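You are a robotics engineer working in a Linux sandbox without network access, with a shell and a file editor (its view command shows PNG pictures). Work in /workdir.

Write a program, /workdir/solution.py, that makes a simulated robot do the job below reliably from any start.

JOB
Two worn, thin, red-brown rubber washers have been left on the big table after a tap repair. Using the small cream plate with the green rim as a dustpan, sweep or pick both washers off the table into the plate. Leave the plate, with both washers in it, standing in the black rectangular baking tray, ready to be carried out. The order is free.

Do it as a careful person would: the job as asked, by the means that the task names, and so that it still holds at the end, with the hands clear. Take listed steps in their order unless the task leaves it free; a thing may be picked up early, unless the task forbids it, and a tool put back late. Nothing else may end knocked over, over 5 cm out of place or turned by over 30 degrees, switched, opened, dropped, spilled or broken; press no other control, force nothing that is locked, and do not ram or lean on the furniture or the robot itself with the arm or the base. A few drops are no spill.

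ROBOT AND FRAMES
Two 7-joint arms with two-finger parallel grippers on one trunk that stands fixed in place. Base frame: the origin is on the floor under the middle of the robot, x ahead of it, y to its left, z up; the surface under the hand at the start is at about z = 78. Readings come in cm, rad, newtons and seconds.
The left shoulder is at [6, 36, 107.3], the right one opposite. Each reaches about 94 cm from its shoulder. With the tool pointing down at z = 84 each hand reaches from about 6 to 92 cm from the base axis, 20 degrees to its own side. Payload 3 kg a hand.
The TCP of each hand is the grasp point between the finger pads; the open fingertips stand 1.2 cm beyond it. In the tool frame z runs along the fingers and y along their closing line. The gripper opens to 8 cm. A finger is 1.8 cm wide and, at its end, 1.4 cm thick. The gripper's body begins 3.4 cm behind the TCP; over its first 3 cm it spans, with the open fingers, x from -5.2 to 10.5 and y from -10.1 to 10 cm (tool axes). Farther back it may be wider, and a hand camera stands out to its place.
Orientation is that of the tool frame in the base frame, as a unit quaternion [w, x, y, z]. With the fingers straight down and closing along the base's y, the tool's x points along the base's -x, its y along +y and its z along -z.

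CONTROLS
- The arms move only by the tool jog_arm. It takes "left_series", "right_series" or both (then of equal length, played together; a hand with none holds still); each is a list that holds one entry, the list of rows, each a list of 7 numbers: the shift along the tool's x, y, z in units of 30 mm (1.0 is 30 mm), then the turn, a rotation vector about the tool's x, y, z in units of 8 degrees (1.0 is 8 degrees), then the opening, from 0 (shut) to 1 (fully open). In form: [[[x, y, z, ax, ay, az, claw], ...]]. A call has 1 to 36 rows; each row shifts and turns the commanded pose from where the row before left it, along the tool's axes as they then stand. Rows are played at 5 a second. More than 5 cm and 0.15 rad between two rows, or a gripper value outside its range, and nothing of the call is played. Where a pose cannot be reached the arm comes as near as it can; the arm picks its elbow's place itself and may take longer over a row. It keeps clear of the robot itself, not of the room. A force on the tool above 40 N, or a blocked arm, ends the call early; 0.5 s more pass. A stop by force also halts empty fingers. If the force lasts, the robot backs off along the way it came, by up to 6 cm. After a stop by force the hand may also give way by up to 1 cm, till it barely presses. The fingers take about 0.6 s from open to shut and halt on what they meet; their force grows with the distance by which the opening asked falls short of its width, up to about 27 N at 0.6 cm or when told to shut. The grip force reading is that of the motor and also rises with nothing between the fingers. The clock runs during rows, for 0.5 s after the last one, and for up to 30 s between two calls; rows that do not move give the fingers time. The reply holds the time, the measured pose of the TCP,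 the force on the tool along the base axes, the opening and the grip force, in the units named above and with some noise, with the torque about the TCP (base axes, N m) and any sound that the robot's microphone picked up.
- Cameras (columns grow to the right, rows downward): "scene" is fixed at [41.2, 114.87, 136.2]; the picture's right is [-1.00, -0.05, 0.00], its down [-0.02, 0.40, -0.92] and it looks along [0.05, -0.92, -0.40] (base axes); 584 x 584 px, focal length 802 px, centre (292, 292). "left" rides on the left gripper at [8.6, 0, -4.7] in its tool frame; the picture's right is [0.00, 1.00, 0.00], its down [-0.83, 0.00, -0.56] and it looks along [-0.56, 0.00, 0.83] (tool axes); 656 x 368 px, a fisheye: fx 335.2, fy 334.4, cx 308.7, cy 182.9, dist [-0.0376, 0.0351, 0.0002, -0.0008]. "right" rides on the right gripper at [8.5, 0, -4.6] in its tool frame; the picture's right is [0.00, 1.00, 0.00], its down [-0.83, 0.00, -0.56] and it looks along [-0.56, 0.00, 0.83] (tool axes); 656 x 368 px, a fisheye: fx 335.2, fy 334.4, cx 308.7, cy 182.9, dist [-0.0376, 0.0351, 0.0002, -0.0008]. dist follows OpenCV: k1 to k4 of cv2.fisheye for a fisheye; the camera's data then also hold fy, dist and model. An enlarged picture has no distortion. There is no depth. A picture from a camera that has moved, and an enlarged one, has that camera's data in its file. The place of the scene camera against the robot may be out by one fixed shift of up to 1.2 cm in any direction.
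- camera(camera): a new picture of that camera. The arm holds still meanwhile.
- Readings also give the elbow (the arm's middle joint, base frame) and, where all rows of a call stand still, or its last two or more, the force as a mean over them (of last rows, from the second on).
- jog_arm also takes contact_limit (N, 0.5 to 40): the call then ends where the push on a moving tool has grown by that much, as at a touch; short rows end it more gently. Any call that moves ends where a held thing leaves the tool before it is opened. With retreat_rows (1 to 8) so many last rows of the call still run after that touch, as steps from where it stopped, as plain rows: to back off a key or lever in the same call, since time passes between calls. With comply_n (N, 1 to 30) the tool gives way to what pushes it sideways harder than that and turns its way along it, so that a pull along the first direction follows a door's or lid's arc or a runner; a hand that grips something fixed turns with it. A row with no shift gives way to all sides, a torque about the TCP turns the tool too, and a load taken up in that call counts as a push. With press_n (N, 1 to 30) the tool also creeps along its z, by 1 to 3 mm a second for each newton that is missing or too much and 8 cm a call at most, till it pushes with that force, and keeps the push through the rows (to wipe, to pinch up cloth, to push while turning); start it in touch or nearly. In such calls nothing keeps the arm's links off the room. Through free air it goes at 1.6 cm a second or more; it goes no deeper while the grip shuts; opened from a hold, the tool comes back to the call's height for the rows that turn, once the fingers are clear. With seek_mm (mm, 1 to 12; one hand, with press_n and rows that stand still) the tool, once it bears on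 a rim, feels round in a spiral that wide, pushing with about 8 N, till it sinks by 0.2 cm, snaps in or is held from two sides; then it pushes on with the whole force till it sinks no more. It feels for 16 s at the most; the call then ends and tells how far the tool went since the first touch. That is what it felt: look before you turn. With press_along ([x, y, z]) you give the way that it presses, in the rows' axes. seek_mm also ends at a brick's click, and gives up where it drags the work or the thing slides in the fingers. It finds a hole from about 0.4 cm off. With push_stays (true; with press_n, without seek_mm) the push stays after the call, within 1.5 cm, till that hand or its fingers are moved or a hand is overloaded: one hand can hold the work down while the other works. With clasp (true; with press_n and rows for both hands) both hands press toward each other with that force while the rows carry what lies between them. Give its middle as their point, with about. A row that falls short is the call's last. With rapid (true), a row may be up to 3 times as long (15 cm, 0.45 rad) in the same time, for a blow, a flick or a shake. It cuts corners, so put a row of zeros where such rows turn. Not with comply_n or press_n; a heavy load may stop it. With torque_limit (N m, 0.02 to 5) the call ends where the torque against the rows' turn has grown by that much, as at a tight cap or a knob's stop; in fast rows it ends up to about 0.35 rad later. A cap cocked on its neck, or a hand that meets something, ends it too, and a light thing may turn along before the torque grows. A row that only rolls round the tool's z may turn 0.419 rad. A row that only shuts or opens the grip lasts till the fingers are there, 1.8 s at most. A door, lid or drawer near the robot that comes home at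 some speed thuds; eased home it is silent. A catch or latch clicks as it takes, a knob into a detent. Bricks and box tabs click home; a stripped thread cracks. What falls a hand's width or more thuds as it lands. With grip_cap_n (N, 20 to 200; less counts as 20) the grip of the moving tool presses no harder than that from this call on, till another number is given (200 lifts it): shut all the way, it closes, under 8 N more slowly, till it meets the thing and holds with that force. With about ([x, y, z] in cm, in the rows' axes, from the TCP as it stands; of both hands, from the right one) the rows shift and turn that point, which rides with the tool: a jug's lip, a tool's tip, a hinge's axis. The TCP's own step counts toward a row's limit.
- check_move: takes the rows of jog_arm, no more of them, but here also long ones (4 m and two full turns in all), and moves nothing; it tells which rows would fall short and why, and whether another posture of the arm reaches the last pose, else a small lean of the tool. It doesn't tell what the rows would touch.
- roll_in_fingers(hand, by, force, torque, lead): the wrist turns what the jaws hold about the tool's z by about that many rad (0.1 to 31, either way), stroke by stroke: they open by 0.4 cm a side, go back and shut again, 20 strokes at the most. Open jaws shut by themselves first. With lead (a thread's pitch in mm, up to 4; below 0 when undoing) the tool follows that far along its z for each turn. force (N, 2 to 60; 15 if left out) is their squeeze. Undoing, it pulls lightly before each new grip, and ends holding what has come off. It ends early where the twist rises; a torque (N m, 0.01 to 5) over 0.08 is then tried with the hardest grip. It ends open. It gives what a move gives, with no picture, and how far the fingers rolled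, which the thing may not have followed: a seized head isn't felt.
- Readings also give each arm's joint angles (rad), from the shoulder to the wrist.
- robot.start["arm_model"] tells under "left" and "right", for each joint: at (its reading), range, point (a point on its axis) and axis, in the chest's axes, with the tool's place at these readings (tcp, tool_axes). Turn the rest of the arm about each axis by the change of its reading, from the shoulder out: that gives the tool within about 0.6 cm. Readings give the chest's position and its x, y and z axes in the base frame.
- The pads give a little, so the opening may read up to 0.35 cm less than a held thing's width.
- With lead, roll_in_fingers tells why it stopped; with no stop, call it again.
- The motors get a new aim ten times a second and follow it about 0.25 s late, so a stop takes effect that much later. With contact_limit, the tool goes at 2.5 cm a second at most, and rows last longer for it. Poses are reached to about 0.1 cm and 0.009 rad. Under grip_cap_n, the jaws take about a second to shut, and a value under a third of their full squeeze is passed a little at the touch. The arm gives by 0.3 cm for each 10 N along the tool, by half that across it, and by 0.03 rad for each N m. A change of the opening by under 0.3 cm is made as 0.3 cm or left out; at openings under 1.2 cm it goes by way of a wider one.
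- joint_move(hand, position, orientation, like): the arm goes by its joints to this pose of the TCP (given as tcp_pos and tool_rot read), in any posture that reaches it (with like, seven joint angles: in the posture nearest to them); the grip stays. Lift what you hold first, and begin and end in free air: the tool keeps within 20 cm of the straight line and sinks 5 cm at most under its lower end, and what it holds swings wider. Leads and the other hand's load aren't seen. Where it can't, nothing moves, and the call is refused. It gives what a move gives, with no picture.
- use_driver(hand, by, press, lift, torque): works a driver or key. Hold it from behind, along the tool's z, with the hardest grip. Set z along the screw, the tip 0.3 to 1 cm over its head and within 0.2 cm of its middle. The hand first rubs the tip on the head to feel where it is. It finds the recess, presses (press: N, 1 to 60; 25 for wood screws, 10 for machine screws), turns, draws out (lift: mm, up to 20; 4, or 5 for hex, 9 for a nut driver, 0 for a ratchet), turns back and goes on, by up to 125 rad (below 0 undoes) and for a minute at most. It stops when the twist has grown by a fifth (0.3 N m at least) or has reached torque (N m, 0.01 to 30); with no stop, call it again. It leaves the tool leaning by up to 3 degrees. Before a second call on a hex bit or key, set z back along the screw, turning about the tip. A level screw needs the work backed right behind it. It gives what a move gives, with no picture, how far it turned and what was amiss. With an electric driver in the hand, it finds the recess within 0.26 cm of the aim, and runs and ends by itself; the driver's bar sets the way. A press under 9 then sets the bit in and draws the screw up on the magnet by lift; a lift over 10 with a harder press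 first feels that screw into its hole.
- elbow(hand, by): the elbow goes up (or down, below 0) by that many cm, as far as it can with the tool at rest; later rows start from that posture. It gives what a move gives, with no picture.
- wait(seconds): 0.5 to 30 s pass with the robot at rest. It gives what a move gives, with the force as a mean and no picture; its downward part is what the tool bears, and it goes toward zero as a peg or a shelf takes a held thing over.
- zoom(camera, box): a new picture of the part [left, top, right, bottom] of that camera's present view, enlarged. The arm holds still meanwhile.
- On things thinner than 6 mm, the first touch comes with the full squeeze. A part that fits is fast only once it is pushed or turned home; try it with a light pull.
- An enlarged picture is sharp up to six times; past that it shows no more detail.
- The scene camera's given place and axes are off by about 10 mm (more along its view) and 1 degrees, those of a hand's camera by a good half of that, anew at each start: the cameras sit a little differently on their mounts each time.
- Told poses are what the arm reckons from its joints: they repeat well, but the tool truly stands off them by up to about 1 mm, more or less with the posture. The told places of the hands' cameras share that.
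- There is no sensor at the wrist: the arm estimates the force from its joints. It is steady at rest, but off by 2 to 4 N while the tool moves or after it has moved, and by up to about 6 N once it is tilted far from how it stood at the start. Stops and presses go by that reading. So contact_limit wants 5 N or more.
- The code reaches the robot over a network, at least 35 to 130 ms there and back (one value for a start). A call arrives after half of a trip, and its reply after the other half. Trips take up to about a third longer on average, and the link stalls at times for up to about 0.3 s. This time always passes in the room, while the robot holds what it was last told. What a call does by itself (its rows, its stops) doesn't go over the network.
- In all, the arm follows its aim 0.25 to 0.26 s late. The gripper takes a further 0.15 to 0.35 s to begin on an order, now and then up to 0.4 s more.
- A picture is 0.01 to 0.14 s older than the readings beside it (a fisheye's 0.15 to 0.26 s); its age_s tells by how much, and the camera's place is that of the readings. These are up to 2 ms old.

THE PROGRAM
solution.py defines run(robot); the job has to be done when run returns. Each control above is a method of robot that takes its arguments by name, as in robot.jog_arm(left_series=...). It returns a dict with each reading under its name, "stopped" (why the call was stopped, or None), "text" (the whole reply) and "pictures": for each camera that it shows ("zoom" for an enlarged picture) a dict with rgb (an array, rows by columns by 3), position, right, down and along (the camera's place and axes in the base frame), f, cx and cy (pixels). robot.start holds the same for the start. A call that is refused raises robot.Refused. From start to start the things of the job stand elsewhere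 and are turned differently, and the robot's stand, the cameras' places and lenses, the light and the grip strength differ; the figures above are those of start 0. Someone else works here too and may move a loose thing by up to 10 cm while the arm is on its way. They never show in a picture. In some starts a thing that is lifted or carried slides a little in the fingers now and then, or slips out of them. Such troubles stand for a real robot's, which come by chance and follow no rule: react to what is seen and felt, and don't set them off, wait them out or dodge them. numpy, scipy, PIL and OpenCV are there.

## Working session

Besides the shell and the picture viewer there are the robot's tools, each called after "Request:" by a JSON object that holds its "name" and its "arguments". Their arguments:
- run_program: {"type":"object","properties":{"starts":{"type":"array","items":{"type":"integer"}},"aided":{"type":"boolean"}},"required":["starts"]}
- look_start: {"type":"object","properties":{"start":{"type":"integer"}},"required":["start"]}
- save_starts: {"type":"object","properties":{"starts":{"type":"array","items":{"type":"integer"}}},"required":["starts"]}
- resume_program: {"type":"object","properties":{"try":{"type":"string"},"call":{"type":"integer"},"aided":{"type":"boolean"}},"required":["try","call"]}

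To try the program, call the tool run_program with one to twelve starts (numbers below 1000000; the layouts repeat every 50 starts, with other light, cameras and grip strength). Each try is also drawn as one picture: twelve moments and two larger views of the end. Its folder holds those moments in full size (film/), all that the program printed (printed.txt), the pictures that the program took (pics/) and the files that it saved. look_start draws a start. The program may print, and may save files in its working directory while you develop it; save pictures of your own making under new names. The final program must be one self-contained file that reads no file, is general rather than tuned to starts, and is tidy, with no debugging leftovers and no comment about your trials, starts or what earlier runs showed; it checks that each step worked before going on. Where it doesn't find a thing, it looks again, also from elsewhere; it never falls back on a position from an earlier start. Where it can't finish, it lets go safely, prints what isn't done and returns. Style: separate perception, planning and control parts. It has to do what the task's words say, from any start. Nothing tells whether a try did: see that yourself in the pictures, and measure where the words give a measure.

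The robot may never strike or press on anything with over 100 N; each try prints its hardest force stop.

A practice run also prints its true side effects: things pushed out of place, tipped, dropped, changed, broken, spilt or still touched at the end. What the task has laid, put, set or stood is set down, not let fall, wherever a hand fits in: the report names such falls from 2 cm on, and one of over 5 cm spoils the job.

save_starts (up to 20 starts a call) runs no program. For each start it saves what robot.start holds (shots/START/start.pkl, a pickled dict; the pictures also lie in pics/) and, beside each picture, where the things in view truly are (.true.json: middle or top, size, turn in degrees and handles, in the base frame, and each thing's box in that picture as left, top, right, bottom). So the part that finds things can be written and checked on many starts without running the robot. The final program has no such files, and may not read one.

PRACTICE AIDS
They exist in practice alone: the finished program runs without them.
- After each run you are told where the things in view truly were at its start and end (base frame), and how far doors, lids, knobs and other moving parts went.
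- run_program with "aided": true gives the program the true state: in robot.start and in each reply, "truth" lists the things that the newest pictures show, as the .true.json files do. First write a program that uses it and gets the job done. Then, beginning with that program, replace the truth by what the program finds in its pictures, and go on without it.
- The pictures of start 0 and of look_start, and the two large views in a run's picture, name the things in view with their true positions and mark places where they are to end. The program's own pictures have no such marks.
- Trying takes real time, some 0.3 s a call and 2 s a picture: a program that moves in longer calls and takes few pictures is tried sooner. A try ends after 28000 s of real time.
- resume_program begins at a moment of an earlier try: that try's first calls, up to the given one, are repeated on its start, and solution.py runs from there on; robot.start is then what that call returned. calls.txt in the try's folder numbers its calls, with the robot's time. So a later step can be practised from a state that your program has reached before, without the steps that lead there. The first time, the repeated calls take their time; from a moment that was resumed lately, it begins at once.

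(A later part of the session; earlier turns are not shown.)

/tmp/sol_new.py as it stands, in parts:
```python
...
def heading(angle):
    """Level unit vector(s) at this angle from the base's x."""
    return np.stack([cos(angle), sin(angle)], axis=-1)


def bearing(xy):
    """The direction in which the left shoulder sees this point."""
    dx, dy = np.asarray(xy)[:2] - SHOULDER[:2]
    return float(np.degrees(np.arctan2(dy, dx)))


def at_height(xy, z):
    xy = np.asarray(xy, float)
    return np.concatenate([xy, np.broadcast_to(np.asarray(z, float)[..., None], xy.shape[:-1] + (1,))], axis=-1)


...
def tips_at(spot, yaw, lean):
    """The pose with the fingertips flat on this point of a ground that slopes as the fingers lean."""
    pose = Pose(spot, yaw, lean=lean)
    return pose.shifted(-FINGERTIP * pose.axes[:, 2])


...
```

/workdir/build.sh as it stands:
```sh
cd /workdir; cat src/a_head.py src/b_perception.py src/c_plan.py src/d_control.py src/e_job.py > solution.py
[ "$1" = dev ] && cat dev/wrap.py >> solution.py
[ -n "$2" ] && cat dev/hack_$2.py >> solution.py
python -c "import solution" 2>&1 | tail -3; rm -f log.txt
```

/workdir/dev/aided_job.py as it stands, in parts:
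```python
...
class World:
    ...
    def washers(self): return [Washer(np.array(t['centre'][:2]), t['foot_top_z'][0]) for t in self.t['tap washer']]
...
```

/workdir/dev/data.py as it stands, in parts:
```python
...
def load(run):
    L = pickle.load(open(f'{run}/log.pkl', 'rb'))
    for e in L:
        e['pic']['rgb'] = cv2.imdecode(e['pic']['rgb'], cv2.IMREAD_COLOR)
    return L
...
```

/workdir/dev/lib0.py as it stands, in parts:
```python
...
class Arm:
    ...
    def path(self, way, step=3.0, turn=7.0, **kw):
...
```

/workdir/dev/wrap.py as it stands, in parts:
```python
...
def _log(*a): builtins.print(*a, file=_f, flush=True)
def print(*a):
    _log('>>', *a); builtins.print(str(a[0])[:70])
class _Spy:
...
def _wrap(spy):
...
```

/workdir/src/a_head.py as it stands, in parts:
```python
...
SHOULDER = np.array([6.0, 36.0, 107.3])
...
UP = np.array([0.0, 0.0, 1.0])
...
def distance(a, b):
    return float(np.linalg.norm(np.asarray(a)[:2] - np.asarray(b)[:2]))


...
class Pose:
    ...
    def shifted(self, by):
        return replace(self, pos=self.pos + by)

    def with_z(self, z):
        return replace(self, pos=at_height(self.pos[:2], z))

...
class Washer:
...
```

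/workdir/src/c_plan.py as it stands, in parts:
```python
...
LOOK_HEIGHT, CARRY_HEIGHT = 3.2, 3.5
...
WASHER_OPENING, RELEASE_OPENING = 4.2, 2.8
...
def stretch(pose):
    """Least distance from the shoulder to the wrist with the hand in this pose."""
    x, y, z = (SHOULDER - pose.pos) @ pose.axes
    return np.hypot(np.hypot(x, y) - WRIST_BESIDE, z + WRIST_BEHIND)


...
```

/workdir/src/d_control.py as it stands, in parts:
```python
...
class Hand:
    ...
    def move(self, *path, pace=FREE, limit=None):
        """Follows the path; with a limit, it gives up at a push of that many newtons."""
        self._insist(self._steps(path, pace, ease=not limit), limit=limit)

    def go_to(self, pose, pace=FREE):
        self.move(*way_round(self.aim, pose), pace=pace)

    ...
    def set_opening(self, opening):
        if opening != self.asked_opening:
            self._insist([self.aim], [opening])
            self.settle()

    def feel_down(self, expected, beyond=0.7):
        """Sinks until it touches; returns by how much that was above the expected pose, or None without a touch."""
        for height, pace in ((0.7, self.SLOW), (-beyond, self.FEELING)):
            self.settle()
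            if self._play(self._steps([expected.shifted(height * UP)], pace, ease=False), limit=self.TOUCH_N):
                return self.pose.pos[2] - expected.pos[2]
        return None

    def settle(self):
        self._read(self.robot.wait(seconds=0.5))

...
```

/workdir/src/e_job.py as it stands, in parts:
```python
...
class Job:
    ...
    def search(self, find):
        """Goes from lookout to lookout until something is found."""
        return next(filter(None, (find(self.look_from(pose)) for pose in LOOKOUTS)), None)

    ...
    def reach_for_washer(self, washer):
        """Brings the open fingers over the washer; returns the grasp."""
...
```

Request:
{"name": "run_program", "arguments": {"starts": [121,47], "aided": true}}

```text
start 121: the program ran to its end; ended at 480 s after 249 calls; force stops 4, the hardest at 73 N; side effects: none; picture: runs/034_start121/film.png
truly, at the start (base frame, cm): tap washer middle [34.5, 39.5, 78.1], turned -87.0 degrees; small plate middle [49.5, 5.9, 79.2], turned -94.0 degrees; tap washer middle [31.3, 23.9, 78.1], turned -66.0 degrees; baking tray middle [43.5, 58.5, 79.2], turned 10.0 degrees; cork middle [52.9, 35.0, 79.2], turned 90.0 degrees; empty carboy middle [79.5, 18.0, 103.0], turned 148.0 degrees; disc player plug middle [30.5, 85.0, 81.2], turned 90.0 degrees; wrapped sweet middle [75.6, 64.0, 80.8], turned -52.0 degrees; wrapped sweet middle [74.3, 67.6, 79.2], turned -77.0 degrees; wrapped sweet middle [73.9, 71.4, 80.8], turned -102.0 degrees; wrapped sweet middle [77.4, 68.0, 82.4], turned -98.0 degrees; wrapped sweet middle [78.9, 61.9, 79.2], turned -28.0 degrees; wrapped sweet middle [77.5, 68.8, 80.8], turned -80.0 degrees; wrapped sweet middle [77.4, 69.5, 79.2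], turned -89.0 degrees
truly, at the end (base frame, cm): tap washer middle [34.5, 39.5, 78.1], turned -87.0 degrees; small plate middle [49.5, 5.9, 79.2], turned -94.0 degrees; tap washer middle [31.3, 23.9, 78.1], turned -66.0 degrees; baking tray middle [43.5, 58.5, 79.2], turned 10.0 degrees; cork middle [52.9, 35.0, 79.2], turned 90.0 degrees
CRASH ^^^^^^
  File "solution.py", line 1271, in fetch_washer
    rise = hand.feel_down(grasp, beyond=0.25 if is_on_rim else 0.7)
  File "solution.py", line 1538, in _feel2
    raise _Done
<run_path>._Done

start 47: the program ran to its end; ended at 528 s after 285 calls; force stops 25, the hardest at 97 N; side effects: none; picture: runs/034_start47/film.png
truly, at the start (base frame, cm): tap washer middle [32.0, 41.0, 78.1], turned 90.0 degrees; small plate middle [33.6, 12.3, 79.2], turned -62.0 degrees; tap washer middle [43.5, 38.7, 78.1], turned -28.0 degrees; baking tray middle [49.3, 59.5, 79.2], turned -91.0 degrees; disc player plug middle [30.5, 85.0, 81.2], turned 90.0 degrees; cork middle [52.9, 35.0, 79.2], turned 90.0 degrees; empty carboy middle [79.5, 18.0, 103.0], turned 148.0 degrees; disc player cord middle [30.4, 97.4, 89.5]
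truly, at the end (base frame, cm): tap washer middle [32.0, 41.0, 78.1], turned 90.0 degrees; small plate middle [33.6, 12.3, 79.2], turned -62.0 degrees; tap washer middle [33.8, 10.5, 78.6], turned -24.0 degrees; baking tray middle [49.3, 59.5, 79.2], turned -91.0 degrees; cork middle [52.9, 35.0, 79.2], turned 90.0 degrees; disc player plug middle [30.5, 85.0, 81.2], turned 90.0 degrees
CRASH ^^^^^^
  File "solution.py", line 1271, in fetch_washer
    rise = hand.feel_down(grasp, beyond=0.25 if is_on_rim else 0.7)
  File "solution.py", line 1538, in _feel2
    raise _Done
<run_path>._Done
```

```bash
cd /workdir && for s in 121 47; do grep -E "^(EXP|T )" runs/034_start$s/log.txt | head -4 | cut -c1-420; for m in p0.1 p0.03 eased; do echo "$m: $(grep "^T $m " runs/034_start$s/log.txt | awk '{printf "%s(%s,q%s,F%s) ", $3,$7,$5,$9}')"; done; done
```

```text
EXP [31.3  24.09 79.41] -40.39170032322943 -12.0 24.235966180349937
T p0.1 - q6 0.35 rise 0.00 Fz 1.3 stopped in row 10 (left hand): the force on the tool changed by as much as was asked; the commanded pose now lies on the row's line, as far along as the tool got
T p0.03 - q6 0.35 rise 0.02 Fz 0.6 stopped in row 11 (left hand): the force on the tool changed by as much as was asked; the commanded pose now lies on the row's line, as far along as the tool got
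T eased - q6 0.35 rise 0.02 Fz 2.7 None
p0.1: -(0.00,q0.35,F1.3) -(-0.01,q0.35,F2.2) -(0.03,q0.35,F1.4) -(0.03,q0.35,F1.8) -(0.03,q0.35,F1.2) -(0.03,q0.35,F0.5) -(0.03,q0.35,F1.2) -(0.02,q0.35,F1.7) -(0.01,q0.35,F1.7) -(0.02,q0.36,F2.1) -(0.02,q0.35,F1.3) -(0.02,q0.35,F1.8) -(0.02,q0.35,F1.2) 73(0.04,q0.36,F0.1) 
p0.03: -(0.02,q0.35,F0.6) 40(0.03,q0.36,F0.9) -(0.02,q0.35,F0.6) 40(0.02,q0.36,F1.1) -(0.02,q0.35,F1.0) -(0.02,q0.35,F1.2) -(0.00,q0.35,F1.4) -(0.02,q0.35,F1.5) -(0.01,q0.35,F1.7) -(0.02,q0.35,F1.7) -(0.02,q0.35,F0.6) 40(0.03,q0.36,F0.4) -(0.02,q0.35,F1.2) -(-0.01,q0.35,F1.0) 
eased: -(0.02,q0.35,F2.7) -(0.02,q0.35,F5.0) -(0.01,q0.35,F3.0) -(0.01,q0.35,F3.0) -(0.00,q0.35,F3.2) -(0.03,q0.35,F4.5) -(0.04,q0.35,F1.3) -(0.01,q0.35,F4.3) -(0.03,q0.36,F1.6) -(0.00,q0.35,F4.3) -(0.03,q0.35,F0.9) -(0.01,q0.35,F3.9) -(-0.01,q0.36,F5.7) -(0.03,q0.36,F5.3) 
EXP [31.81 40.97 79.41] 10.835938640215799 -12.0 22.73599862462611
T p0.1 - q6 0.39 rise 0.03 Fz 1.1 stopped in row 9 (left hand): the force on the tool changed by as much as was asked; the commanded pose now lies on the row's line, as far along as the tool got
T p0.03 40 q6 0.38 rise -0.01 Fz 3.3 stopped in row 7 (left hand): the force on the tool passed its limit at 40 N (the readings are from after the stop); the commanded pose is now the measured one
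T eased 70 q6 0.36 rise -0.02 Fz 2.3 stopped in row 11 (left hand): the force on the tool passed its limit at 70 N (the readings are from after the stop); the commanded pose is now the measured one
p0.1: -(0.03,q0.39,F1.1) -(0.01,q0.35,F2.4) 40(-0.05,q0.35,F2.1) -(-0.04,q0.35,F2.3) 85(-0.01,q0.35,F1.8) -(-0.02,q0.35,F3.1) -(0.02,q0.35,F1.7) 40(-0.04,q0.35,F-0.2) -(-0.04,q0.35,F3.3) 40(-0.04,q0.36,F2.8) -(-0.05,q0.35,F3.5) -(-0.03,q0.35,F1.2) 97(0.01,q0.35,F3.0) 40(0.05,q0.35,F3.4) 
p0.03: 40(-0.01,q0.38,F3.3) 97(0.01,q0.35,F4.1) 40(0.00,q0.35,F1.8) 40(0.01,q0.35,F2.9) 40(0.01,q0.35,F3.2) 44(0.01,q0.35,F3.2) -(-0.06,q0.35,F2.1) 40(0.01,q0.35,F1.8) 60(0.01,q0.36,F4.3) 40(-0.02,q0.35,F2.4) -(0.03,q0.35,F0.8) 43(0.00,q0.35,F1.5) 61(0.00,q0.35,F1.6) -(-0.01,q0.34,F1.2) 
eased: 70(-0.02,q0.36,F2.3) -(0.02,q0.35,F3.1) 40(-0.03,q0.35,F1.1) 40(-0.06,q0.35,F2.6) 67(0.00,q0.35,F4.4) -(-0.06,q0.35,F3.9) -(-0.01,q0.35,F1.9) -(-0.03,q0.35,F1.5) 47(0.01,q0.34,F1.8) 40(-0.04,q0.35,F0.4) 41(0.01,q0.36,F0.2) 40(-0.04,q0.35,F2.4) -(-0.01,q0.35,F17.3) -(-0.05,q0.36,F2.2) 
```

```bash
cd /workdir && python - <<'E'
import re,glob,collections
import numpy as np
rows=[]
for f in sorted(glob.glob('runs/0[123]*/log.txt')):
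    for l in open(f):
        if 'feel_down' in l and 'stopped' in l:
            m=re.search(r'p\[([^\]]*)\].*q\[([^\]]*)\]',l)
            if m:
                p=[float(x) for x in m.group(1).split(',')]; q=[float(x) for x in m.group(2).split(',')]
                kind=l.split()[1].split('/')[-2]
                n=re.search(r'limit at (\d+)',l)
                rows.append((kind,np.hypot(p[0]-6,p[1]-36),p[2],q[0],q[2],int(n.group(1)) if n else 0,f[5:-8]))
c=collections.defaultdict(list)
for k,r,z,q4,q6,n,f in rows:
    c[(k,round(z,1),'q4>=2.9' if q4>=2.9 else 'q4 2.7-2.8' if q4>=2.7 else 'far' if r>72 else 'mid')].append(n)
for k in sorted(c):
    if k[0] in('fetch_washer','hook_plate','take_plate'): print(k,len(c[k]),[n for n in c[k] if n])
E
python - <<'E'
import pickle
s=pickle.load(open('/workdir/shots/0/start.pkl','rb'))
m=s['arm_model']['left']
print(type(m), m.keys() if hasattr(m,'keys') else '')
for j in (m['joints'] if 'joints' in m else m): print(j)
E
```

```text
('fetch_washer', 79.2, 'far') 10 []
('fetch_washer', 79.2, 'mid') 82 []
('fetch_washer', 79.2, 'q4 2.7-2.8') 7 []
('fetch_washer', 79.2, 'q4>=2.9') 10 [40]
('fetch_washer', 79.3, 'far') 5 []
('fetch_washer', 79.3, 'mid') 67 []
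('fetch_washer', 79.3, 'q4 2.7-2.8') 7 []
('fetch_washer', 79.3, 'q4>=2.9') 5 []
('fetch_washer', 79.4, 'far') 4 []
('fetch_washer', 79.4, 'mid') 2 []
('fetch_washer', 79.4, 'q4 2.7-2.8') 1 []
('fetch_washer', 79.4, 'q4>=2.9') 6 [40, 54, 63]
('fetch_washer', 79.5, 'mid') 2 []
('fetch_washer', 79.7, 'mid') 1 []
('fetch_washer', 79.8, 'mid') 2 []
('fetch_washer', 81.0, 'mid') 1 []
('fetch_washer', 81.1, 'mid') 4 []
('fetch_washer', 81.3, 'mid') 1 []
('fetch_washer', 81.6, 'mid') 1 []
('fetch_washer', 81.7, 'mid') 1 []
('hook_plate', 79.5, 'mid') 3 []
('hook_plate', 79.6, 'far') 5 []
('hook_plate', 79.6, 'mid') 93 []
('hook_plate', 79.6, 'q4 2.7-2.8') 5 []
('hook_plate', 79.6, 'q4>=2.9') 1 []
('hook_plate', 79.7, 'far') 1 []
('hook_plate', 79.7, 'mid') 3 []
('hook_plate', 79.8, 'mid') 1 []
('take_plate', 79.6, 'far') 1 []
('take_plate', 79.6, 'mid') 7 []
('take_plate', 79.6, 'q4>=2.9') 2 []
('take_plate', 79.7, 'mid') 1 []
('take_plate', 79.8, 'far') 4 []
<class 'dict'> dict_keys(['at', 'range', 'point', 'axis', 'slides', 'tcp', 'tool_axes'])
at
range
point
axis
slides
tcp
tool_axes
```

```bash
cd /workdir && python - <<'E'
import json,glob,numpy as np,re
# nearest washer / plate distance to the left shoulder for each layout, from saved starts and run logs
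out={}
for f in glob.glob('shots/*/pics/*.true.json')+glob.glob('shots/*/*.true.json'):
    s=int(f.split('/')[1])%50
    d=json.load(open(f)); d=d if isinstance(d,list) else d.get('things',d)
    for t in d:
        if isinstance(t,dict) and t.get('name') in('tap washer','small plate') and 'centre' in t:
            out.setdefault(s,set()).add((t['name'][:3],round(float(np.hypot(t['centre'][0]-6,t['centre'][1]-36)))))
print(len(out))
print(sorted((min([d for n,d in v if n=='tap'],default=99),k) for k,v in out.items()))
print(sorted((min([d for n,d in v if n=='sma'],default=99),k) for k,v in out.items()))
E
grep -E "^[0-9]+ " runs/034_start47/log.txt | tail -8 | cut -c1-160; sed -n 1,3p runs/034_start47/calls.txt | cut -c1-300
```

```text
30
[(28, 21), (31, 23), (32, 24), (46, 26), (47, 3), (47, 14), (48, 11), (50, 27), (52, 5), (52, 15), (52, 16), (53, 2), (54, 10), (55, 17), (59, 12), (59, 19), (59, 22), (60, 0), (60, 4), (60, 25), (61, 13), (62, 1), (62, 9), (63, 6), (63, 7), (64, 20), (65, 18), (66, 28), (67, 8), (68, 29)]
[(31, 24), (50, 23), (53, 21), (53, 25), (53, 29), (57, 4), (57, 11), (57, 12), (57, 28), (59, 9), (60, 6), (60, 13), (60, 20), (61, 5), (62, 14), (63, 3), (65, 0), (66, 7), (66, 22), (67, 15), (68, 26), (69, 16), (69, 17), (69, 18), (70, 19), (72, 1), (72, 2), (72, 27), (78, 8), (80, 10)]
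63 look/keep/picture t109 p[28.0, 16.9, 102.2] w7.96 F[1, 1, 3] q[2.9, -0.6, 1.2, 0.5]  
64 reach_for_washer/travel/set_opening t112 p[28.0, 16.9, 102.2] w4.14 F[1, 1, 3] q[2.9, -0.6, 1.2, 0.5]  
66 travel/go_to/move t116 p[31.6, 40.8, 92.9] w4.14 F[0, 0, 1] q[2.9, -0.9, 1.3, 0.4]  
67 travel/go_to/move t117 p[31.6, 40.8, 91.3] w4.14 F[1, 1, 0] q[2.9, -0.9, 1.2, 0.4]  
69 look/keep/picture t118 p[31.6, 40.8, 91.3] w4.14 F[1, 1, 0] q[2.9, -0.9, 1.2, 0.4]  
70 travel/go_to/move t120 p[31.7, 40.8, 82.6] w4.14 F[1, 1, 1] q[3.0, -0.8, 0.6, 0.5]  
72 look/keep/picture t122 p[31.7, 40.8, 82.6] w4.14 F[1, 0, 1] q[3.0, -0.8, 0.6, 0.5]  
73 do_next_part/fetch_washer/move t122 p[31.9, 41.0, 82.6] w4.14 F[0, 1, 1] q[3.0, -0.8, 0.6, 0.5]  
1 5.6 s jog_arm
2 6.4 s jog_arm
3 7.4 s wait
```

```bash
cd /workdir && cat > dev/hack_hover.py <<'E'

# ---- experiment: grip a washer near the shoulder with the fingertips clear of the table
class _Done(Exception): pass
_fw = Job.fetch_washer
def _fw2(self, washer, hold):
    hand, scene = self.hand, self.scene
    near = min(scene.loose_washers, key=lambda w: distance(w.xy, SHOULDER))
    for c in (0.12, 0.16, 0.20, 0.24, 0.12, 0.16, 0.20):
        try:
            g = self.reach_for_washer(near)
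            hand.move(g.shifted(LOOK_HEIGHT * UP), pace=hand.SLOW)
            rise = hand.feel_down(g, beyond=-c); hand.settle()
            z = hand.pose.pos[2] - g.pos[2]
            hand.set_opening(0.0); w0 = hand.opening
            up = hand.aim.with_z(79.9)
            ok = False
            try:
                hand.move(up, pace=hand.SLOW)
                hand.go_to(up.shifted([0, -8.0, 0]), pace=hand.CAREFUL); hand.go_to(up, pace=hand.CAREFUL); hand.settle()
                ok = hand.is_holding
            except Setback as s: _log('H setback', str(s)[:80])
            _log(f"H c{c} lean {g.lean} s{stretch(g):.0f} touch {rise} z {z:.2f} w {w0:.2f}->{hand.opening:.2f} held {ok}")
            hand.move(g.shifted((c + 0.2) * UP), pace=hand.SLOW); hand.set_opening(WASHER_OPENING)
            hand.move(g.shifted(LOOK_HEIGHT * UP), pace=hand.SLOW)
        except Setback as s: _log('H setback', str(s)[:80])
        near = Washer(near.xy, near.base); scene.washers.append(near)
    raise _Done
Job.fetch_washer = _fw2
_run = run
def run(robot):
    spy = _Spy(robot); _wrap(spy)
    try: Job(spy).run()
    except _Done: pass
E
sh build.sh dev hover
```

```text
(no output)
```

Request:
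{"name": "run_program", "arguments": {"starts": [121,47,123], "aided": true}}

```text
start 121: the program ran to its end; ended at 254 s after 175 calls; force stops 1, the hardest at 66 N; side effects: washer is still touched; picture: runs/035_start121/film.png
truly, at the start (base frame, cm): tap washer middle [34.5, 39.5, 78.1], turned -87.0 degrees; small plate middle [49.5, 5.9, 79.2], turned -94.0 degrees; tap washer middle [31.3, 23.9, 78.1], turned -66.0 degrees; baking tray middle [43.5, 58.5, 79.2], turned 10.0 degrees; cork middle [52.9, 35.0, 79.2], turned 90.0 degrees; empty carboy middle [79.5, 18.0, 103.0], turned 148.0 degrees; disc player plug middle [30.5, 85.0, 81.2], turned 90.0 degrees; wrapped sweet middle [75.6, 64.0, 80.8], turned -52.0 degrees; wrapped sweet middle [74.3, 67.6, 79.2], turned -77.0 degrees; wrapped sweet middle [73.9, 71.4, 80.8], turned -102.0 degrees; wrapped sweet middle [77.4, 68.0, 82.4], turned -98.0 degrees; wrapped sweet middle [78.9, 61.9, 79.2], turned -28.0 degrees; wrapped sweet middle [77.5, 68.8, 80.8], turned -80.0 degrees; wrapped sweet middle [77.4, 69.5, 79.2], turned -89.0 degrees
truly, at the end (base frame, cm): tap washer middle [34.5, 39.5, 78.1], turned -87.0 degrees; small plate middle [49.5, 5.9, 79.2], turned -94.0 degrees; tap washer middle [31.3, 23.9, 78.1], turned -66.0 degrees; baking tray middle [43.5, 58.5, 79.2], turned 10.0 degrees; cork middle [52.9, 35.0, 79.2], turned 90.0 degrees

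start 47: the program ran to its end; ended at 226 s after 161 calls; force stops 3, the hardest at 140 N; side effects: none; picture: runs/035_start47/film.png
truly, at the start (base frame, cm): tap washer middle [32.0, 41.0, 78.1], turned 90.0 degrees; small plate middle [33.6, 12.3, 79.2], turned -62.0 degrees; tap washer middle [43.5, 38.7, 78.1], turned -28.0 degrees; baking tray middle [49.3, 59.5, 79.2], turned -91.0 degrees; disc player plug middle [30.5, 85.0, 81.2], turned 90.0 degrees; cork middle [52.9, 35.0, 79.2], turned 90.0 degrees; empty carboy middle [79.5, 18.0, 103.0], turned 148.0 degrees; disc player cord middle [30.4, 97.4, 89.5]
truly, at the end (base frame, cm): tap washer middle [31.4, 38.5, 78.1], turned 76.0 degrees; small plate middle [33.6, 12.3, 79.2], turned -62.0 degrees; tap washer middle [43.5, 38.7, 78.1], turned -28.0 degrees; baking tray middle [49.3, 59.5, 79.2], turned -91.0 degrees; cork middle [52.9, 35.0, 79.2], turned 90.0 degrees

start 123: the program ran to its end; ended at 232 s after 160 calls; force stops 3, the hardest at 218 N; side effects: none; picture: runs/035_start123/film.png
truly, at the start (base frame, cm): tap washer middle [37.6, 39.6, 78.1], turned 90.0 degrees; small plate middle [45.0, 5.4, 79.2], turned -61.0 degrees; tap washer middle [37.0, 31.8, 78.1], turned 176.0 degrees; baking tray middle [38.2, 59.8, 79.2], turned -17.0 degrees; cork middle [52.9, 35.0, 79.2], turned 90.0 degrees; empty carboy middle [79.5, 18.0, 103.0], turned 148.0 degrees; disc player plug middle [30.5, 85.0, 81.2], turned 90.0 degrees; wrapped sweet middle [75.6, 64.0, 80.8], turned -52.0 degrees; wrapped sweet middle [74.3, 67.7, 79.2], turned -77.0 degrees; wrapped sweet middle [73.9, 71.5, 80.8], turned -102.0 degrees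; wrapped sweet middle [77.4, 68.1, 82.4], turned -98.0 degrees; wrapped sweet middle [78.8, 62.0, 79.2], turned -28.0 degrees; wrapped sweet middle [77.5, 68.8, 80.8], turned -80.0 degrees
truly, at the end (base frame, cm): tap washer middle [37.6, 39.6, 78.1], turned 90.0 degrees; small plate middle [45.0, 5.4, 79.2], turned -61.0 degrees; tap washer middle [37.3, 32.2, 78.1], turned 168.0 degrees; baking tray middle [38.2, 59.8, 79.2], turned -17.0 degrees; cork middle [52.9, 35.0, 79.2], turned 90.0 degrees
```

```bash
cd /workdir && for s in 121 47 123; do echo == $s; grep -E "^H |passed its" runs/035_start$s/log.txt | cut -c1-170; done; grep -E "go_to/move.*washer" runs/035_start47/log.txt | cut -c1-170 | head -20
```

```text
== 121
H c0.12 lean -12.0 s24 touch None z 0.19 w 2.22->2.22 held True
H c0.16 lean -12.0 s24 touch None z 0.14 w 2.22->2.22 held True
H c0.2 lean -12.0 s24 touch None z 0.14 w 2.22->2.22 held True
H c0.24 lean -12.0 s24 touch None z 0.25 w 0.00->0.00 held False
H c0.12 lean -12.0 s24 touch None z 0.13 w 2.22->2.22 held True
H c0.16 lean -12.0 s24 touch None z 0.17 w 2.22->2.22 held True
175 do_next_part/set_opening t254 p[31.3, 24.1, 79.7] w0.0 F[1, 0, 2] q[2.9, -0.3, 0.4, -0.0] washer(34.5,39.5,78.1)/0 washer(31.3,23.9,78.1)/0 !! stopped in row 1 (left 
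H setback stopped in row 1 (left hand): the force on the tool passed its limit at 66 N (th
== 47
H c0.12 lean -12.0 s23 touch None z 0.18 w 2.22->2.22 held True
H c0.16 lean -12.0 s23 touch None z 0.12 w 2.22->2.22 held True
87 do_next_part/set_opening t129 p[31.9, 41.0, 79.8] w1.66 F[2, 1, 0] q[3.0, -0.0, 0.3, 0.0] washer(31.8,40.0,78.1)/0 washer(43.5,38.7,78.1)/0 !! stopped in row 1 (left h
H setback stopped in row 1 (left hand): the force on the tool passed its limit at 140 N (t
102 do_next_part/set_opening t148 p[31.7, 40.0, 79.7] w0.0 F[2, 1, 3] q[3.0, -0.0, 0.3, 0.0] washer(31.8,40.1,78.1)/0 washer(43.5,38.7,78.1)/0 !! stopped in row 1 (left h
H setback stopped in row 1 (left hand): the force on the tool passed its limit at 40 N (th
H c0.12 lean -12.0 s22 touch None z 0.12 w 2.18->2.18 held True
H c0.16 lean -12.0 s22 touch None z 0.17 w 2.22->2.22 held True
161 do_next_part/set_opening t226 p[31.8, 39.2, 79.8] w2.0 F[0, 0, 2] q[3.0, -0.2, 0.3, -0.1] washer(31.4,38.5,78.1)/0 washer(43.5,38.7,78.1)/0 !! stopped in row 1 (left 
H setback stopped in row 1 (left hand): the force on the tool passed its limit at 99 N (th
== 123
H c0.12 lean 0.0 s24 touch None z 0.04 w 2.25->2.25 held True
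H c0.16 lean 0.0 s24 touch None z 0.12 w 2.23->2.23 held True
86 do_next_part/set_opening t132 p[37.0, 31.7, 79.5] w0.78 F[0, -1, 3] q[2.8, 1.4, 0.5, -1.5] washer(37.6,39.6,78.1)/0 washer(36.9,31.5,78.1)/0 !! stopped in row 1 (left 
H setback stopped in row 1 (left hand): the force on the tool passed its limit at 47 N (th
H c0.24 lean 0.0 s24 touch None z 0.24 w 2.20->2.20 held True
H c0.12 lean 0.0 s24 touch None z 0.03 w 2.23->2.23 held True
145 do_next_part/set_opening t212 p[37.0, 31.7, 79.5] w0.0 F[-1, 0, 4] q[2.8, 1.3, 0.4, -1.4] washer(37.6,39.6,78.1)/0 washer(37.2,32.0,78.1)/0 !! stopped in row 1 (left 
H setback stopped in row 1 (left hand): the force on the tool passed its limit at 40 N (th
160 do_next_part/set_opening t232 p[37.2, 32.0, 79.6] w0.0 F[1, 0, 0] q[2.9, 1.2, 0.3, -1.4] washer(37.6,39.6,78.1)/0 washer(37.3,32.2,78.1)/0 !! stopped in row 1 (left h
H setback stopped in row 1 (left hand): the force on the tool passed its limit at 218 N (t
46 do_next_part/go_to/move t75 p[31.8, 33.0, 80.0] w2.22 F[2, 0, 0] q[3.0, 0.2, 0.3, 0.1] washer(31.9,33.0,78.6)/1 washer(43.5,38.7,78.1)/0 
47 do_next_part/go_to/move t77 p[31.8, 40.9, 79.9] w2.22 F[1, 0, 2] q[3.0, -0.0, 0.3, 0.0] washer(32.0,41.0,78.6)/1 washer(43.5,38.7,78.1)/0 
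68 do_next_part/go_to/move t104 p[31.9, 33.0, 79.9] w2.22 F[0, 0, 0] q[3.0, 0.2, 0.3, 0.1] washer(32.0,33.0,78.6)/0 washer(43.5,38.7,78.1)/0 
69 do_next_part/go_to/move t107 p[31.9, 41.0, 79.9] w2.22 F[2, 0, 1] q[3.0, -0.0, 0.4, 0.0] washer(31.9,41.0,78.5)/0 washer(43.5,38.7,78.1)/0 
120 do_next_part/go_to/move t171 p[31.7, 31.2, 79.9] w2.18 F[1, 2, 2] q[3.0, 0.2, 0.3, 0.1] washer(31.8,31.1,78.6)/1 washer(43.5,38.7,78.1)/0 
121 do_next_part/go_to/move t173 p[31.7, 39.2, 79.9] w2.18 F[-1, 0, 2] q[3.0, 0.0, 0.3, -0.0] washer(31.7,39.2,78.6)/1 washer(43.5,38.7,78.1)/0 
142 do_next_part/go_to/move t201 p[31.6, 31.2, 79.9] w2.22 F[1, 1, 1] q[3.0, 0.0, 0.3, 0.0] washer(31.7,31.2,78.5)/1 washer(43.5,38.7,78.1)/0 
143 do_next_part/go_to/move t203 p[31.7, 39.2, 79.8] w2.22 F[2, 1, 2] q[3.0, -0.2, 0.3, -0.1] washer(31.7,39.2,78.4)/1 washer(43.5,38.7,78.1)/0 
```

```bash
cd /workdir && sh build.sh && cp solution.py /tmp/sol_new.py && cat > dev/meff.py <<'E'
import sys, pickle, numpy as np
sys.path.insert(0,'/tmp')
from sol_new import *
s=pickle.load(open('/workdir/shots/0/start.pkl','rb')); m=s['arm_model']['left']
at=np.array(m['at']); P0=np.array(m['point'],float); A0=np.array(m['axis'],float); rng_=np.array(m['range'])
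tcp0=np.array(m['tcp'],float); R0=np.array(m['tool_axes'],float).T
chest=np.array([0,0,107.3])
def fk(q):
    P,A,t,R=P0.copy(),A0.copy(),tcp0.copy(),R0.copy()
    for i in range(7):
        T=Rotation.from_rotvec(A[i]*(q[i]-at[i])).as_matrix(); c=P[i].copy()
        P[i+1:]=(P[i+1:]-c)@T.T+c; A[i+1:]=A[i+1:]@T.T; t=T@(t-c)+c; R=T@R
    return P+chest,A,t+chest,R
def ik(pose,q5,seed):
    def res(q):
        _,_,t,R=fk(q); return np.r_[t-pose.pos,30*Rotation.from_matrix(R.T@pose.axes).as_rotvec(),10*(q[4]-q5),0.05*(q-seed)]
    f=least_squares(res,seed); return f.x,np.abs(f.fun[:7]).max()
def mob(q,arm=(.195,)*4+(.074,)*3):
    P,A,t,R=fk(q); P,t=P/100,t/100; tip=t+0.0125*R[:,2]
    coms=[(P[1],5,0),(P[1],.7,1),(.25*P[1]+.75*P[3],3.2,2),(.8*P[3]+.2*P[5],3.6,3),(.3*P[3]+.7*P[5],1.3,4),(P[5]+.6*((t-.207*R[:,2])-P[5]),1.7,5),(t-.13*R[:,2],.7,6),(t-.07*R[:,2],1.0,6)]
    M=np.diag(arm)
    J=lambda p,k: np.array([np.cross(A[i],p-P[i])*(i<=k) for i in range(7)]).T
    for p,mass,k in coms:
        Jw=np.array([A[i]*(i<=k) for i in range(7)]).T
        M=M+mass*J(p,k).T@J(p,k)+mass*.003*Jw.T@Jw
    Jt=J(tip,6); W=Jt@np.linalg.inv(M)@Jt.T
    return 1/W[2,2], np.linalg.inv(W)[2,2], np.hypot(*W[2,:2])/W[2,2], Jt[2]*100
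def show(name,xy,turn,lean,q5):
    g=tips_at(at_height(np.array(xy,float),78.),bearing(xy)+turn,lean)
    q,e=ik(g,q5,np.array([.3,-.5,.1,2.6,q5,.5,0.]))
    a,b,c,l=mob(q)
    print(f"{name:34s} r{distance(xy,SHOULDER):.0f} turn{turn:4.0f} lean{lean:4.0f} q{np.round(q,1)} e{e:.2f} m_free {a:.1f} m_stuck {b:.1f} couple {c:.2f} levers {np.round(l).astype(int)}")
if __name__=='__main__':
    print(np.round(rng_,2).tolist(), np.round(fk(at)[2],1), np.round(fk(at)[3],2).tolist())
    show('47 25/42',(32,41),0,-12,-.2); show('47 54N',(32,41),0,-12,-.6)
    show('121 4/42',(31.3,23.9),-15,-12,-.3); show('121 63N',(31.3,23.9),-15,-12,1.1)
    for r,l in((33,0),(30,0),(28,-12),(26,-12),(26,-20),(21,-20)): show('032',SHOULDER[:2]+r*heading(-12.),-30,l,-1.0)
    show('123 218N',(37,31.8),-30,0,1.2); show('123',(37.6,39.6),-30,0,-1.0); show('124',(47,33.4),-30,0,-1.2)
    for r in (50,60,70): show('usual',SHOULDER[:2]+r*heading(-40.),-30,0,-.3)
    show('far',SHOULDER[:2]+82*heading(-40.),-15,12,-.3)
E
python dev/meff.py
```

```text
[[-2.86, 2.86], [-1.73, 1.73], [-2.86, 2.86], [0.1, 3.04], [-2.86, 2.86], [-0.58, 3.12], [-3.65, 2.08]] [ 50.3  12.1 105.8] [[-1.0, 0.0, 0.0], [0.0, 1.0, 0.0], [-0.0, 0.0, -1.0]]
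47 25/42                           r26 turn   0 lean -12 q[-1.1  0.1  0.8  3.  -0.2  0.3  0.1] e0.00 m_free 20.4 m_stuck 60.2 couple 2.47 levers [  0 -17   1 -17   0  -4   0]
47 54N                             r26 turn   0 lean -12 q[-1.6  0.2  1.2  2.9 -0.6  0.4  0.4] e0.00 m_free 30.4 m_stuck 158.0 couple 3.48 levers [  0  -5   5 -15   0  -4   0]
121 4/42                           r28 turn -15 lean -12 q[-0.1  0.1  0.5  2.9 -0.3  0.4 -0. ] e0.00 m_free 14.8 m_stuck 30.8 couple 1.80 levers [  0 -24   1 -17   0  -4   0]
121 63N                            r28 turn -15 lean -12 q[ 2.1  0.6 -1.3  2.8  1.1  0.7 -1. ] e0.00 m_free 14.5 m_stuck 32.2 couple 1.97 levers [  0   2 -16  -9  -1  -6   0]
032                                r33 turn -30 lean   0 q[-0.9  0.3  0.8  2.8 -1.   0.2  0.2] e0.00 m_free 10.5 m_stuck 36.6 couple 1.81 levers [  0 -16   8 -18   0  -9   0]
032                                r30 turn -30 lean   0 q[-0.8  0.2  0.8  2.9 -1.   0.2  0.2] e0.00 m_free 11.1 m_stuck 38.0 couple 1.87 levers [  0 -15   5 -16   0  -9   0]
032                                r28 turn -30 lean -12 q[-1.2  0.3  1.2  2.9 -1.   0.6  0.2] e0.00 m_free 24.0 m_stuck 68.9 couple 2.69 levers [  0  -4   9 -14   0  -4   0]
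032                                r26 turn -30 lean -12 q[-1.3  0.3  1.3  2.9 -1.   0.5  0.2] e0.00 m_free 28.6 m_stuck 109.7 couple 3.14 levers [  0  -2   8 -14   0  -4   0]
032                                r26 turn -30 lean -20 q[ 1.9 -0.4 -1.9  2.8 -1.   0.8  0.3] e0.00 m_free 25.1 m_stuck 31.6 couple 1.54 levers [  0   3  11 -12   1  -1   0]
032                                r21 turn -30 lean -20 q[ 1.7 -0.3 -1.7  3.  -1.   0.7  0.3] e0.00 m_free 43.0 m_stuck 62.0 couple 2.49 levers [  0  -1   7 -10   1  -1   0]
123 218N                           r31 turn -30 lean   0 q[ 1.5  0.3 -1.   2.9  1.2  0.3 -1.4] e0.00 m_free 11.4 m_stuck 46.6 couple 1.94 levers [  0  -8 -10 -15   0  -9   0]
123                                r32 turn -30 lean   0 q[-4.3 -0.2  3.9  2.9 -1.   0.2  0.2] e0.01 m_free 10.8 m_stuck 37.6 couple 1.84 levers [  0  16   7 -17   0  -9   0]
124                                r41 turn -30 lean   0 q[-1.2  0.6  1.1  2.6 -1.2  0.6  0.3] e0.00 m_free 8.0 m_stuck 19.2 couple 1.42 levers [  0 -13  23 -18   0  -9   0]
usual                              r50 turn -30 lean   0 q[ 0.4  0.4  0.3  2.4 -0.3  0.4 -0.3] e0.00 m_free 6.3 m_stuck 11.1 couple 1.12 levers [  0 -48   6 -30   0  -9   0]
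usual                              r60 turn -30 lean   0 q[ 0.4  0.6  0.3  2.  -0.3  0.6 -0.3] e0.00 m_free 5.7 m_stuck 8.9 couple 0.96 levers [  0 -58  10 -35   0  -9   0]
usual                              r70 turn -30 lean   0 q[ 0.5  0.9  0.3  1.5 -0.3  0.8 -0.4] e0.00 m_free 5.2 m_stuck 7.6 couple 0.85 levers [  0 -68  12 -40   0  -9   0]
far                                r82 turn -15 lean  12 q[ 0.5  1.2  0.3  1.  -0.3  0.8 -0.2] e0.00 m_free 3.9 m_stuck 7.7 couple 0.82 levers [  0 -81  14 -47   0 -13   0]
```

```bash
cd /workdir && cat dev/hack_map.py; ls -d runs/029* runs/030*; for f in runs/029*/log.txt runs/030*/log.txt; do echo $f; head -c 3500 $f; done
```

```text
# ---- experiment: how near to the shoulder the hand gets
def run(robot):
    job = Job(robot); hand = job.hand
    job.idle_hand.move(job.idle_hand.aim.shifted([-8.0, 0.0, 3.0]), PARKED)
    hand.move(Pose(np.array([50.0, 36.0, 102.0])))
    out = []
    for b in (0.0, -35.0):
        for z in (79.4, 91.0, 102.0):
            for a in (0.0, 12.0, 24.0):
                for turn in (-120, -90, -60, -30, 0, 30, 60):
                    def P(r): return Pose(at_height(SHOULDER[:2] + r * heading(b), z), b + turn, tilt=a * sin(turn), lean=-a * cos(turn))
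                    steps = [hand.aim.blend(P(42), s) for s in np.linspace(0, 1, 10)[1:]] + [P(r) for r in range(40, 13, -1)]
                    t = robot.check_move(**hand._series(steps, [4.2] * len(steps)))['text']
                    out.append((b, z, a, turn, [stretch(s) for s in steps], t))
    pickle.dump(out, open('map.pkl', 'wb'))
runs/029_start47
runs/030_start47
runs/029_start47/log.txt
1 move t6 p[36.5, 56.4, 102.3] w7.99 F[1, 1, 2] q[2.7, 0.0, 0.9, -0.6] plate(33.6,12.3,79.2)/0 tray(49.3,59.5,79.2)/0 washer(32.0,41.0,78.1)/0 washer(43.5,38.7,78.1)/0 cork(52.9,35.0,79.2)/90 carboy(79.5,18.0,103.0)/0 
2 look_from/travel/set_opening t6 p[36.5, 56.4, 102.3] w7.99 F[1, 2, 2] q[2.7, 0.0, 0.9, -0.6]  
4 look_from/travel/move t13 p[50.0, 8.0, 120.0] w7.99 F[1, -1, 0] q[1.6, 0.1, 1.8, 0.6]  
6 look/keep/picture t14 p[50.0, 8.0, 120.0] w7.99 F[2, -1, 1] q[1.6, 0.1, 1.8, 0.6]  
7 look_from/travel/move t17 p[24.3, 14.4, 102.0] w7.99 F[1, 0, 3] q[2.9, 0.6, 1.3, 0.3]  
9 look/keep/picture t18 p[24.4, 14.4, 102.0] w7.99 F[0, 1, 3] q[2.9, 0.6, 1.3, 0.3]  
10 look_from/travel/move t22 p[29.5, 18.3, 99.1] w7.99 F[1, 0, 1] q[2.9, 0.4, 1.0, -0.7]  
12 look/keep/picture t23 p[29.5, 18.3, 99.1] w7.99 F[1, 0, 1] q[2.9, 0.4, 1.0, -0.7]  
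13 look_from/travel/move t26 p[33.2, 19.6, 98.0] w7.99 F[1, 1, 2] q[2.9, 0.2, 0.9, -1.7]  
15 look/keep/picture t27 p[33.2, 19.6, 97.9] w7.99 F[0, 1, 3] q[2.9, 0.2, 0.9, -1.7]  
16 look_from/travel/move t34 p[50.0, 8.0, 120.0] w7.99 F[0, 0, 1] q[1.6, 0.1, 1.8, 0.5]  
18 look/keep/picture t35 p[50.0, 8.0, 120.0] w7.99 F[0, 0, 1] q[1.6, 0.1, 1.8, 0.5]  
19 look_from/travel/move t38 p[42.1, 40.0, 120.0] w7.99 F[2, 0, 4] q[2.1, 0.0, 1.8, -0.2]  
21 look/keep/picture t40 p[42.0, 40.0, 120.0] w7.99 F[2, 0, 4] q[2.1, 0.0, 1.8, -0.2]  
22 look_from/travel/move t42 p[37.0, 53.3, 114.0] w7.99 F[1, 1, 2] q[2.5, 0.0, 1.3, -0.0]  
24 look/keep/picture t43 p[37.0, 53.3, 114.0] w7.99 F[1, 1, 2] q[2.5, 0.0, 1.3, -0.0]  
25 look_from/travel/move t48 p[28.1, 17.0, 102.0] w7.99 F[1, 1, 1] q[2.9, 0.4, 1.1, -0.3]  
27 look/keep/picture t49 p[28.1, 17.0, 102.0] w7.99 F[2, 0, 1] q[2.9, 0.4, 1.1, -0.3]  
28 reach_for_washer/travel/set_opening t51 p[28.1, 17.0, 102.0] w4.22 F[2, 0, 2] q[2.9, 0.4, 1.1, -0.3]  
30 reach_for_washer/travel/move t55 p[43.3, 38.8, 93.1] w4.22 F[-1, 1, 1] q[2.8, -0.0, 0.6, -1.4]  
31 reach_for_washer/travel/move t56 p[43.3, 38.8, 91.2] w4.22 F[2, 1, 2] q[2.8, -0.0, 0.6, -1.4]  
33 look/keep/picture t57 p[43.3, 38.8, 91.2] w4.22 F[2, 1, 2] q[2.8, -0.0, 0.6, -1.4]  
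34 reach_for_washer/travel/move t60 p[43.4, 38.6, 82.4] w4.22 F[2, 1, 1] q[2.8, 0.0, 0.3, -1.4]  
35 reach_for_washer/travel/bend_wrist t62 p[43.5, 38.6, 82.5] w4.22 F[1, 1, 1] q[2.7, -1.2, 0.6, -0.6]  
37 look/keep/picture t64 p[43.5, 38.6, 82.5] w4.22 F[1, 1, 2] q[2.7, -1.2, 0.6, -0.6]  
38 do_next_part/fetch_washer/move t64 p[43.5, 38.5, 82.5] w4.22 F[1, 1, 1] q[2.7, -1.2, 0.6, -0.6]  
40 do_next_part/fetch_washer/feel_down t68 p[43.5, 38.5, 80.0] w4.22 F[-1, 0, 2] q[2.7, -1.3, 0.6, -0.5]  
42 do_next_part/fetch_washer/feel_down t71 p[43.6, 38.5, 79.3] w4.22 F[2, 1, 0] q[2.7, -1.3, 0.6, -0.5]  !! stopped in row 11 (left hand): the force on the tool changed by as much as was asked; the 
43 do_next_part/fetch_washer/set_opening t73 p[43.4, 38.4, 79.3] w2.22 F[1, 0, 1] q[2.7, -1.3, 0.6, -0.5] washer(32.0,41.0,78.1)/0 washer(43.4,38.7,78.2)/1 
45 do_next_part/fetch_washer/move t76 p[43.5, 38.4, 82.7] w2.22 F[0, 1, 2] q[2.7, -1.2, 0.6, -0.6] washer(32.0,41.0,78.1)/0 washer(43.4,38.7,81.7)/1 
46 do_next_part/fetch_washer/move t82 p[33.8, 10.4, 82.7] w2.22 F[2, 2, 2] q[2.7, -1.1, 0.6, 0.2] washer(32.0,41.0,78.1)/0 washer(33.6,10.7,81.6)/1 
48 look/keep/picture t83 p[33.8, 10.4, 82.7] w2.22 F[2, 2, 2] q[2.7, -1.1, 0.6, 0.2]  
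50 fetch_washer/lay_washer_down/feel_down t86 p[33.8, 10.4, 80.5] w2.22 F[1, 1, 2] q[2.7, -1.2, 0.5, 0.3] washer(32.0,41.0,78.runs/030_start47/log.txt
```

```bash
cd /workdir && ls runs | grep -E "start(21|71|121|47)$" | tr '\n' ' '; echo; cat runs/028_start47/printed.txt | cut -c1-200 | sort | uniq -c; grep -h "feel_down.*stopped" runs/0*_start21/log.txt runs/0*_start71/log.txt 2>/dev/null | cut -c1-170
```

```text
009_start21 015_start21 017_start21 021_start71 028_start47 029_start47 030_start47 031_start121 031_start47 032_start47 033_start121 033_start47 034_start121 034_start47 035_start121 035_start47 
      1 Not done: 1 of the 2 washers not in the plate; the plate does not stand in the tray.
     15 Setback: a pose is out of the arm's reach.
41 fetch_washer/feel_down t67 p[31.2, 23.8, 79.2] w4.19 F[0, 2, 3] q[2.9, 1.3, 0.3, -1.5]  !! stopped in row 12 (left hand): the force on the tool changed by as much as w
51 fetch_washer/lay_washer_down/feel_down t85 p[51.1, 4.9, 79.7] w2.24 F[1, 1, 4] q[2.1, 1.0, 0.7, -1.2] washer(34.5,39.5,78.1)/0 washer(51.1,4.9,78.7)/1 !! stopped in ro
74 fetch_washer/feel_down t116 p[34.3, 39.5, 79.2] w4.19 F[1, 0, 2] q[2.9, 1.1, 0.1, -2.0]  !! stopped in row 9 (left hand): the force on the tool changed by as much as w
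84 fetch_washer/lay_washer_down/feel_down t137 p[50.4, 8.2, 79.7] w2.24 F[2, 1, 3] q[2.2, 1.2, 0.8, -2.0] washer(50.4,8.2,78.7)/4 washer(51.1,4.8,78.6)/0 !! stopped in ro
108 move_plate/take_plate/feel_down t176 p[42.5, 5.5, 79.6] w6.47 F[1, 1, 3] q[2.4, 1.3, 0.7, -1.6]  !! stopped in row 11 (left hand): the force on the tool changed by as
150 move_plate/take_plate/feel_down t248 p[39.6, 12.8, 79.6] w6.5 F[1, 0, 3] q[2.6, 1.4, 0.8, -0.8]  !! stopped in row 8 (left hand): the force on the tool changed by as 
42 do_next_part/fetch_washer/feel_down t68 p[31.2, 23.9, 79.2] w4.19 F[0, 1, 3] q[2.9, 1.5, 0.6, -1.5]  !! stopped in row 12 (left hand): the force on the tool changed by
52 fetch_washer/lay_washer_down/feel_down t86 p[51.0, 4.8, 79.7] w2.28 F[0, 1, 3] q[2.1, 1.2, 0.9, -1.2] washer(34.5,39.5,78.1)/0 washer(51.0,4.7,78.7)/1 !! stopped in ro
79 do_next_part/fetch_washer/feel_down t128 p[34.4, 39.5, 79.2] w4.19 F[2, 2, 1] q[2.9, 1.5, 0.6, -2.2]  !! stopped in row 8 (left hand): the force on the tool changed by
109 do_next_part/fetch_washer/feel_down t178 p[38.0, 32.2, 79.2] w4.16 F[1, 1, 1] q[2.8, 1.7, 1.1, -1.5]  !! stopped in row 12 (left hand): the force on the tool changed 
120 fetch_washer/lay_washer_down/feel_down t201 p[47.7, 4.1, 79.7] w2.24 F[1, 1, 3] q[2.2, 1.4, 1.1, -2.7] washer(47.8,4.1,78.7)/2 washer(51.0,4.7,78.6)/0 !! stopped in r
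145 move_plate/hook_plate/feel_down t243 p[47.7, 12.7, 79.6] w6.47 F[2, 1, 3] q[2.4, 1.7, 1.3, -0.2]  !! stopped in row 11 (left hand): the force on the tool changed by a
185 move_plate/hook_plate/feel_down t317 p[45.9, 20.7, 79.6] w6.47 F[1, 1, 4] q[2.5, 1.7, 1.4, -0.6]  !! stopped in row 11 (left hand): the force on the tool changed by a
42 do_next_part/fetch_washer/feel_down t69 p[31.2, 23.7, 79.2] w4.2 F[0, 0, 3] q[2.9, 1.5, 0.6, -1.5]  !! stopped in row 11 (left hand): the force on the tool changed by 
78 do_next_part/fetch_washer/feel_down t128 p[34.4, 39.3, 79.2] w4.2 F[1, 1, 3] q[2.9, 1.5, 0.6, -2.2]  !! stopped in row 12 (left hand): the force on the tool changed by
111 move_plate/hook_plate/feel_down t185 p[42.7, 5.2, 79.6] w6.46 F[0, -1, 1] q[2.4, 1.5, 1.0, -1.6]  !! stopped in row 14 (left hand): the force on the tool changed by a
163 move_plate/hook_plate/feel_down t281 p[43.5, 4.9, 79.6] w6.48 F[2, -1, 2] q[2.3, 1.5, 1.0, -1.6]  !! stopped in row 11 (left hand): the force on the tool changed by a
```

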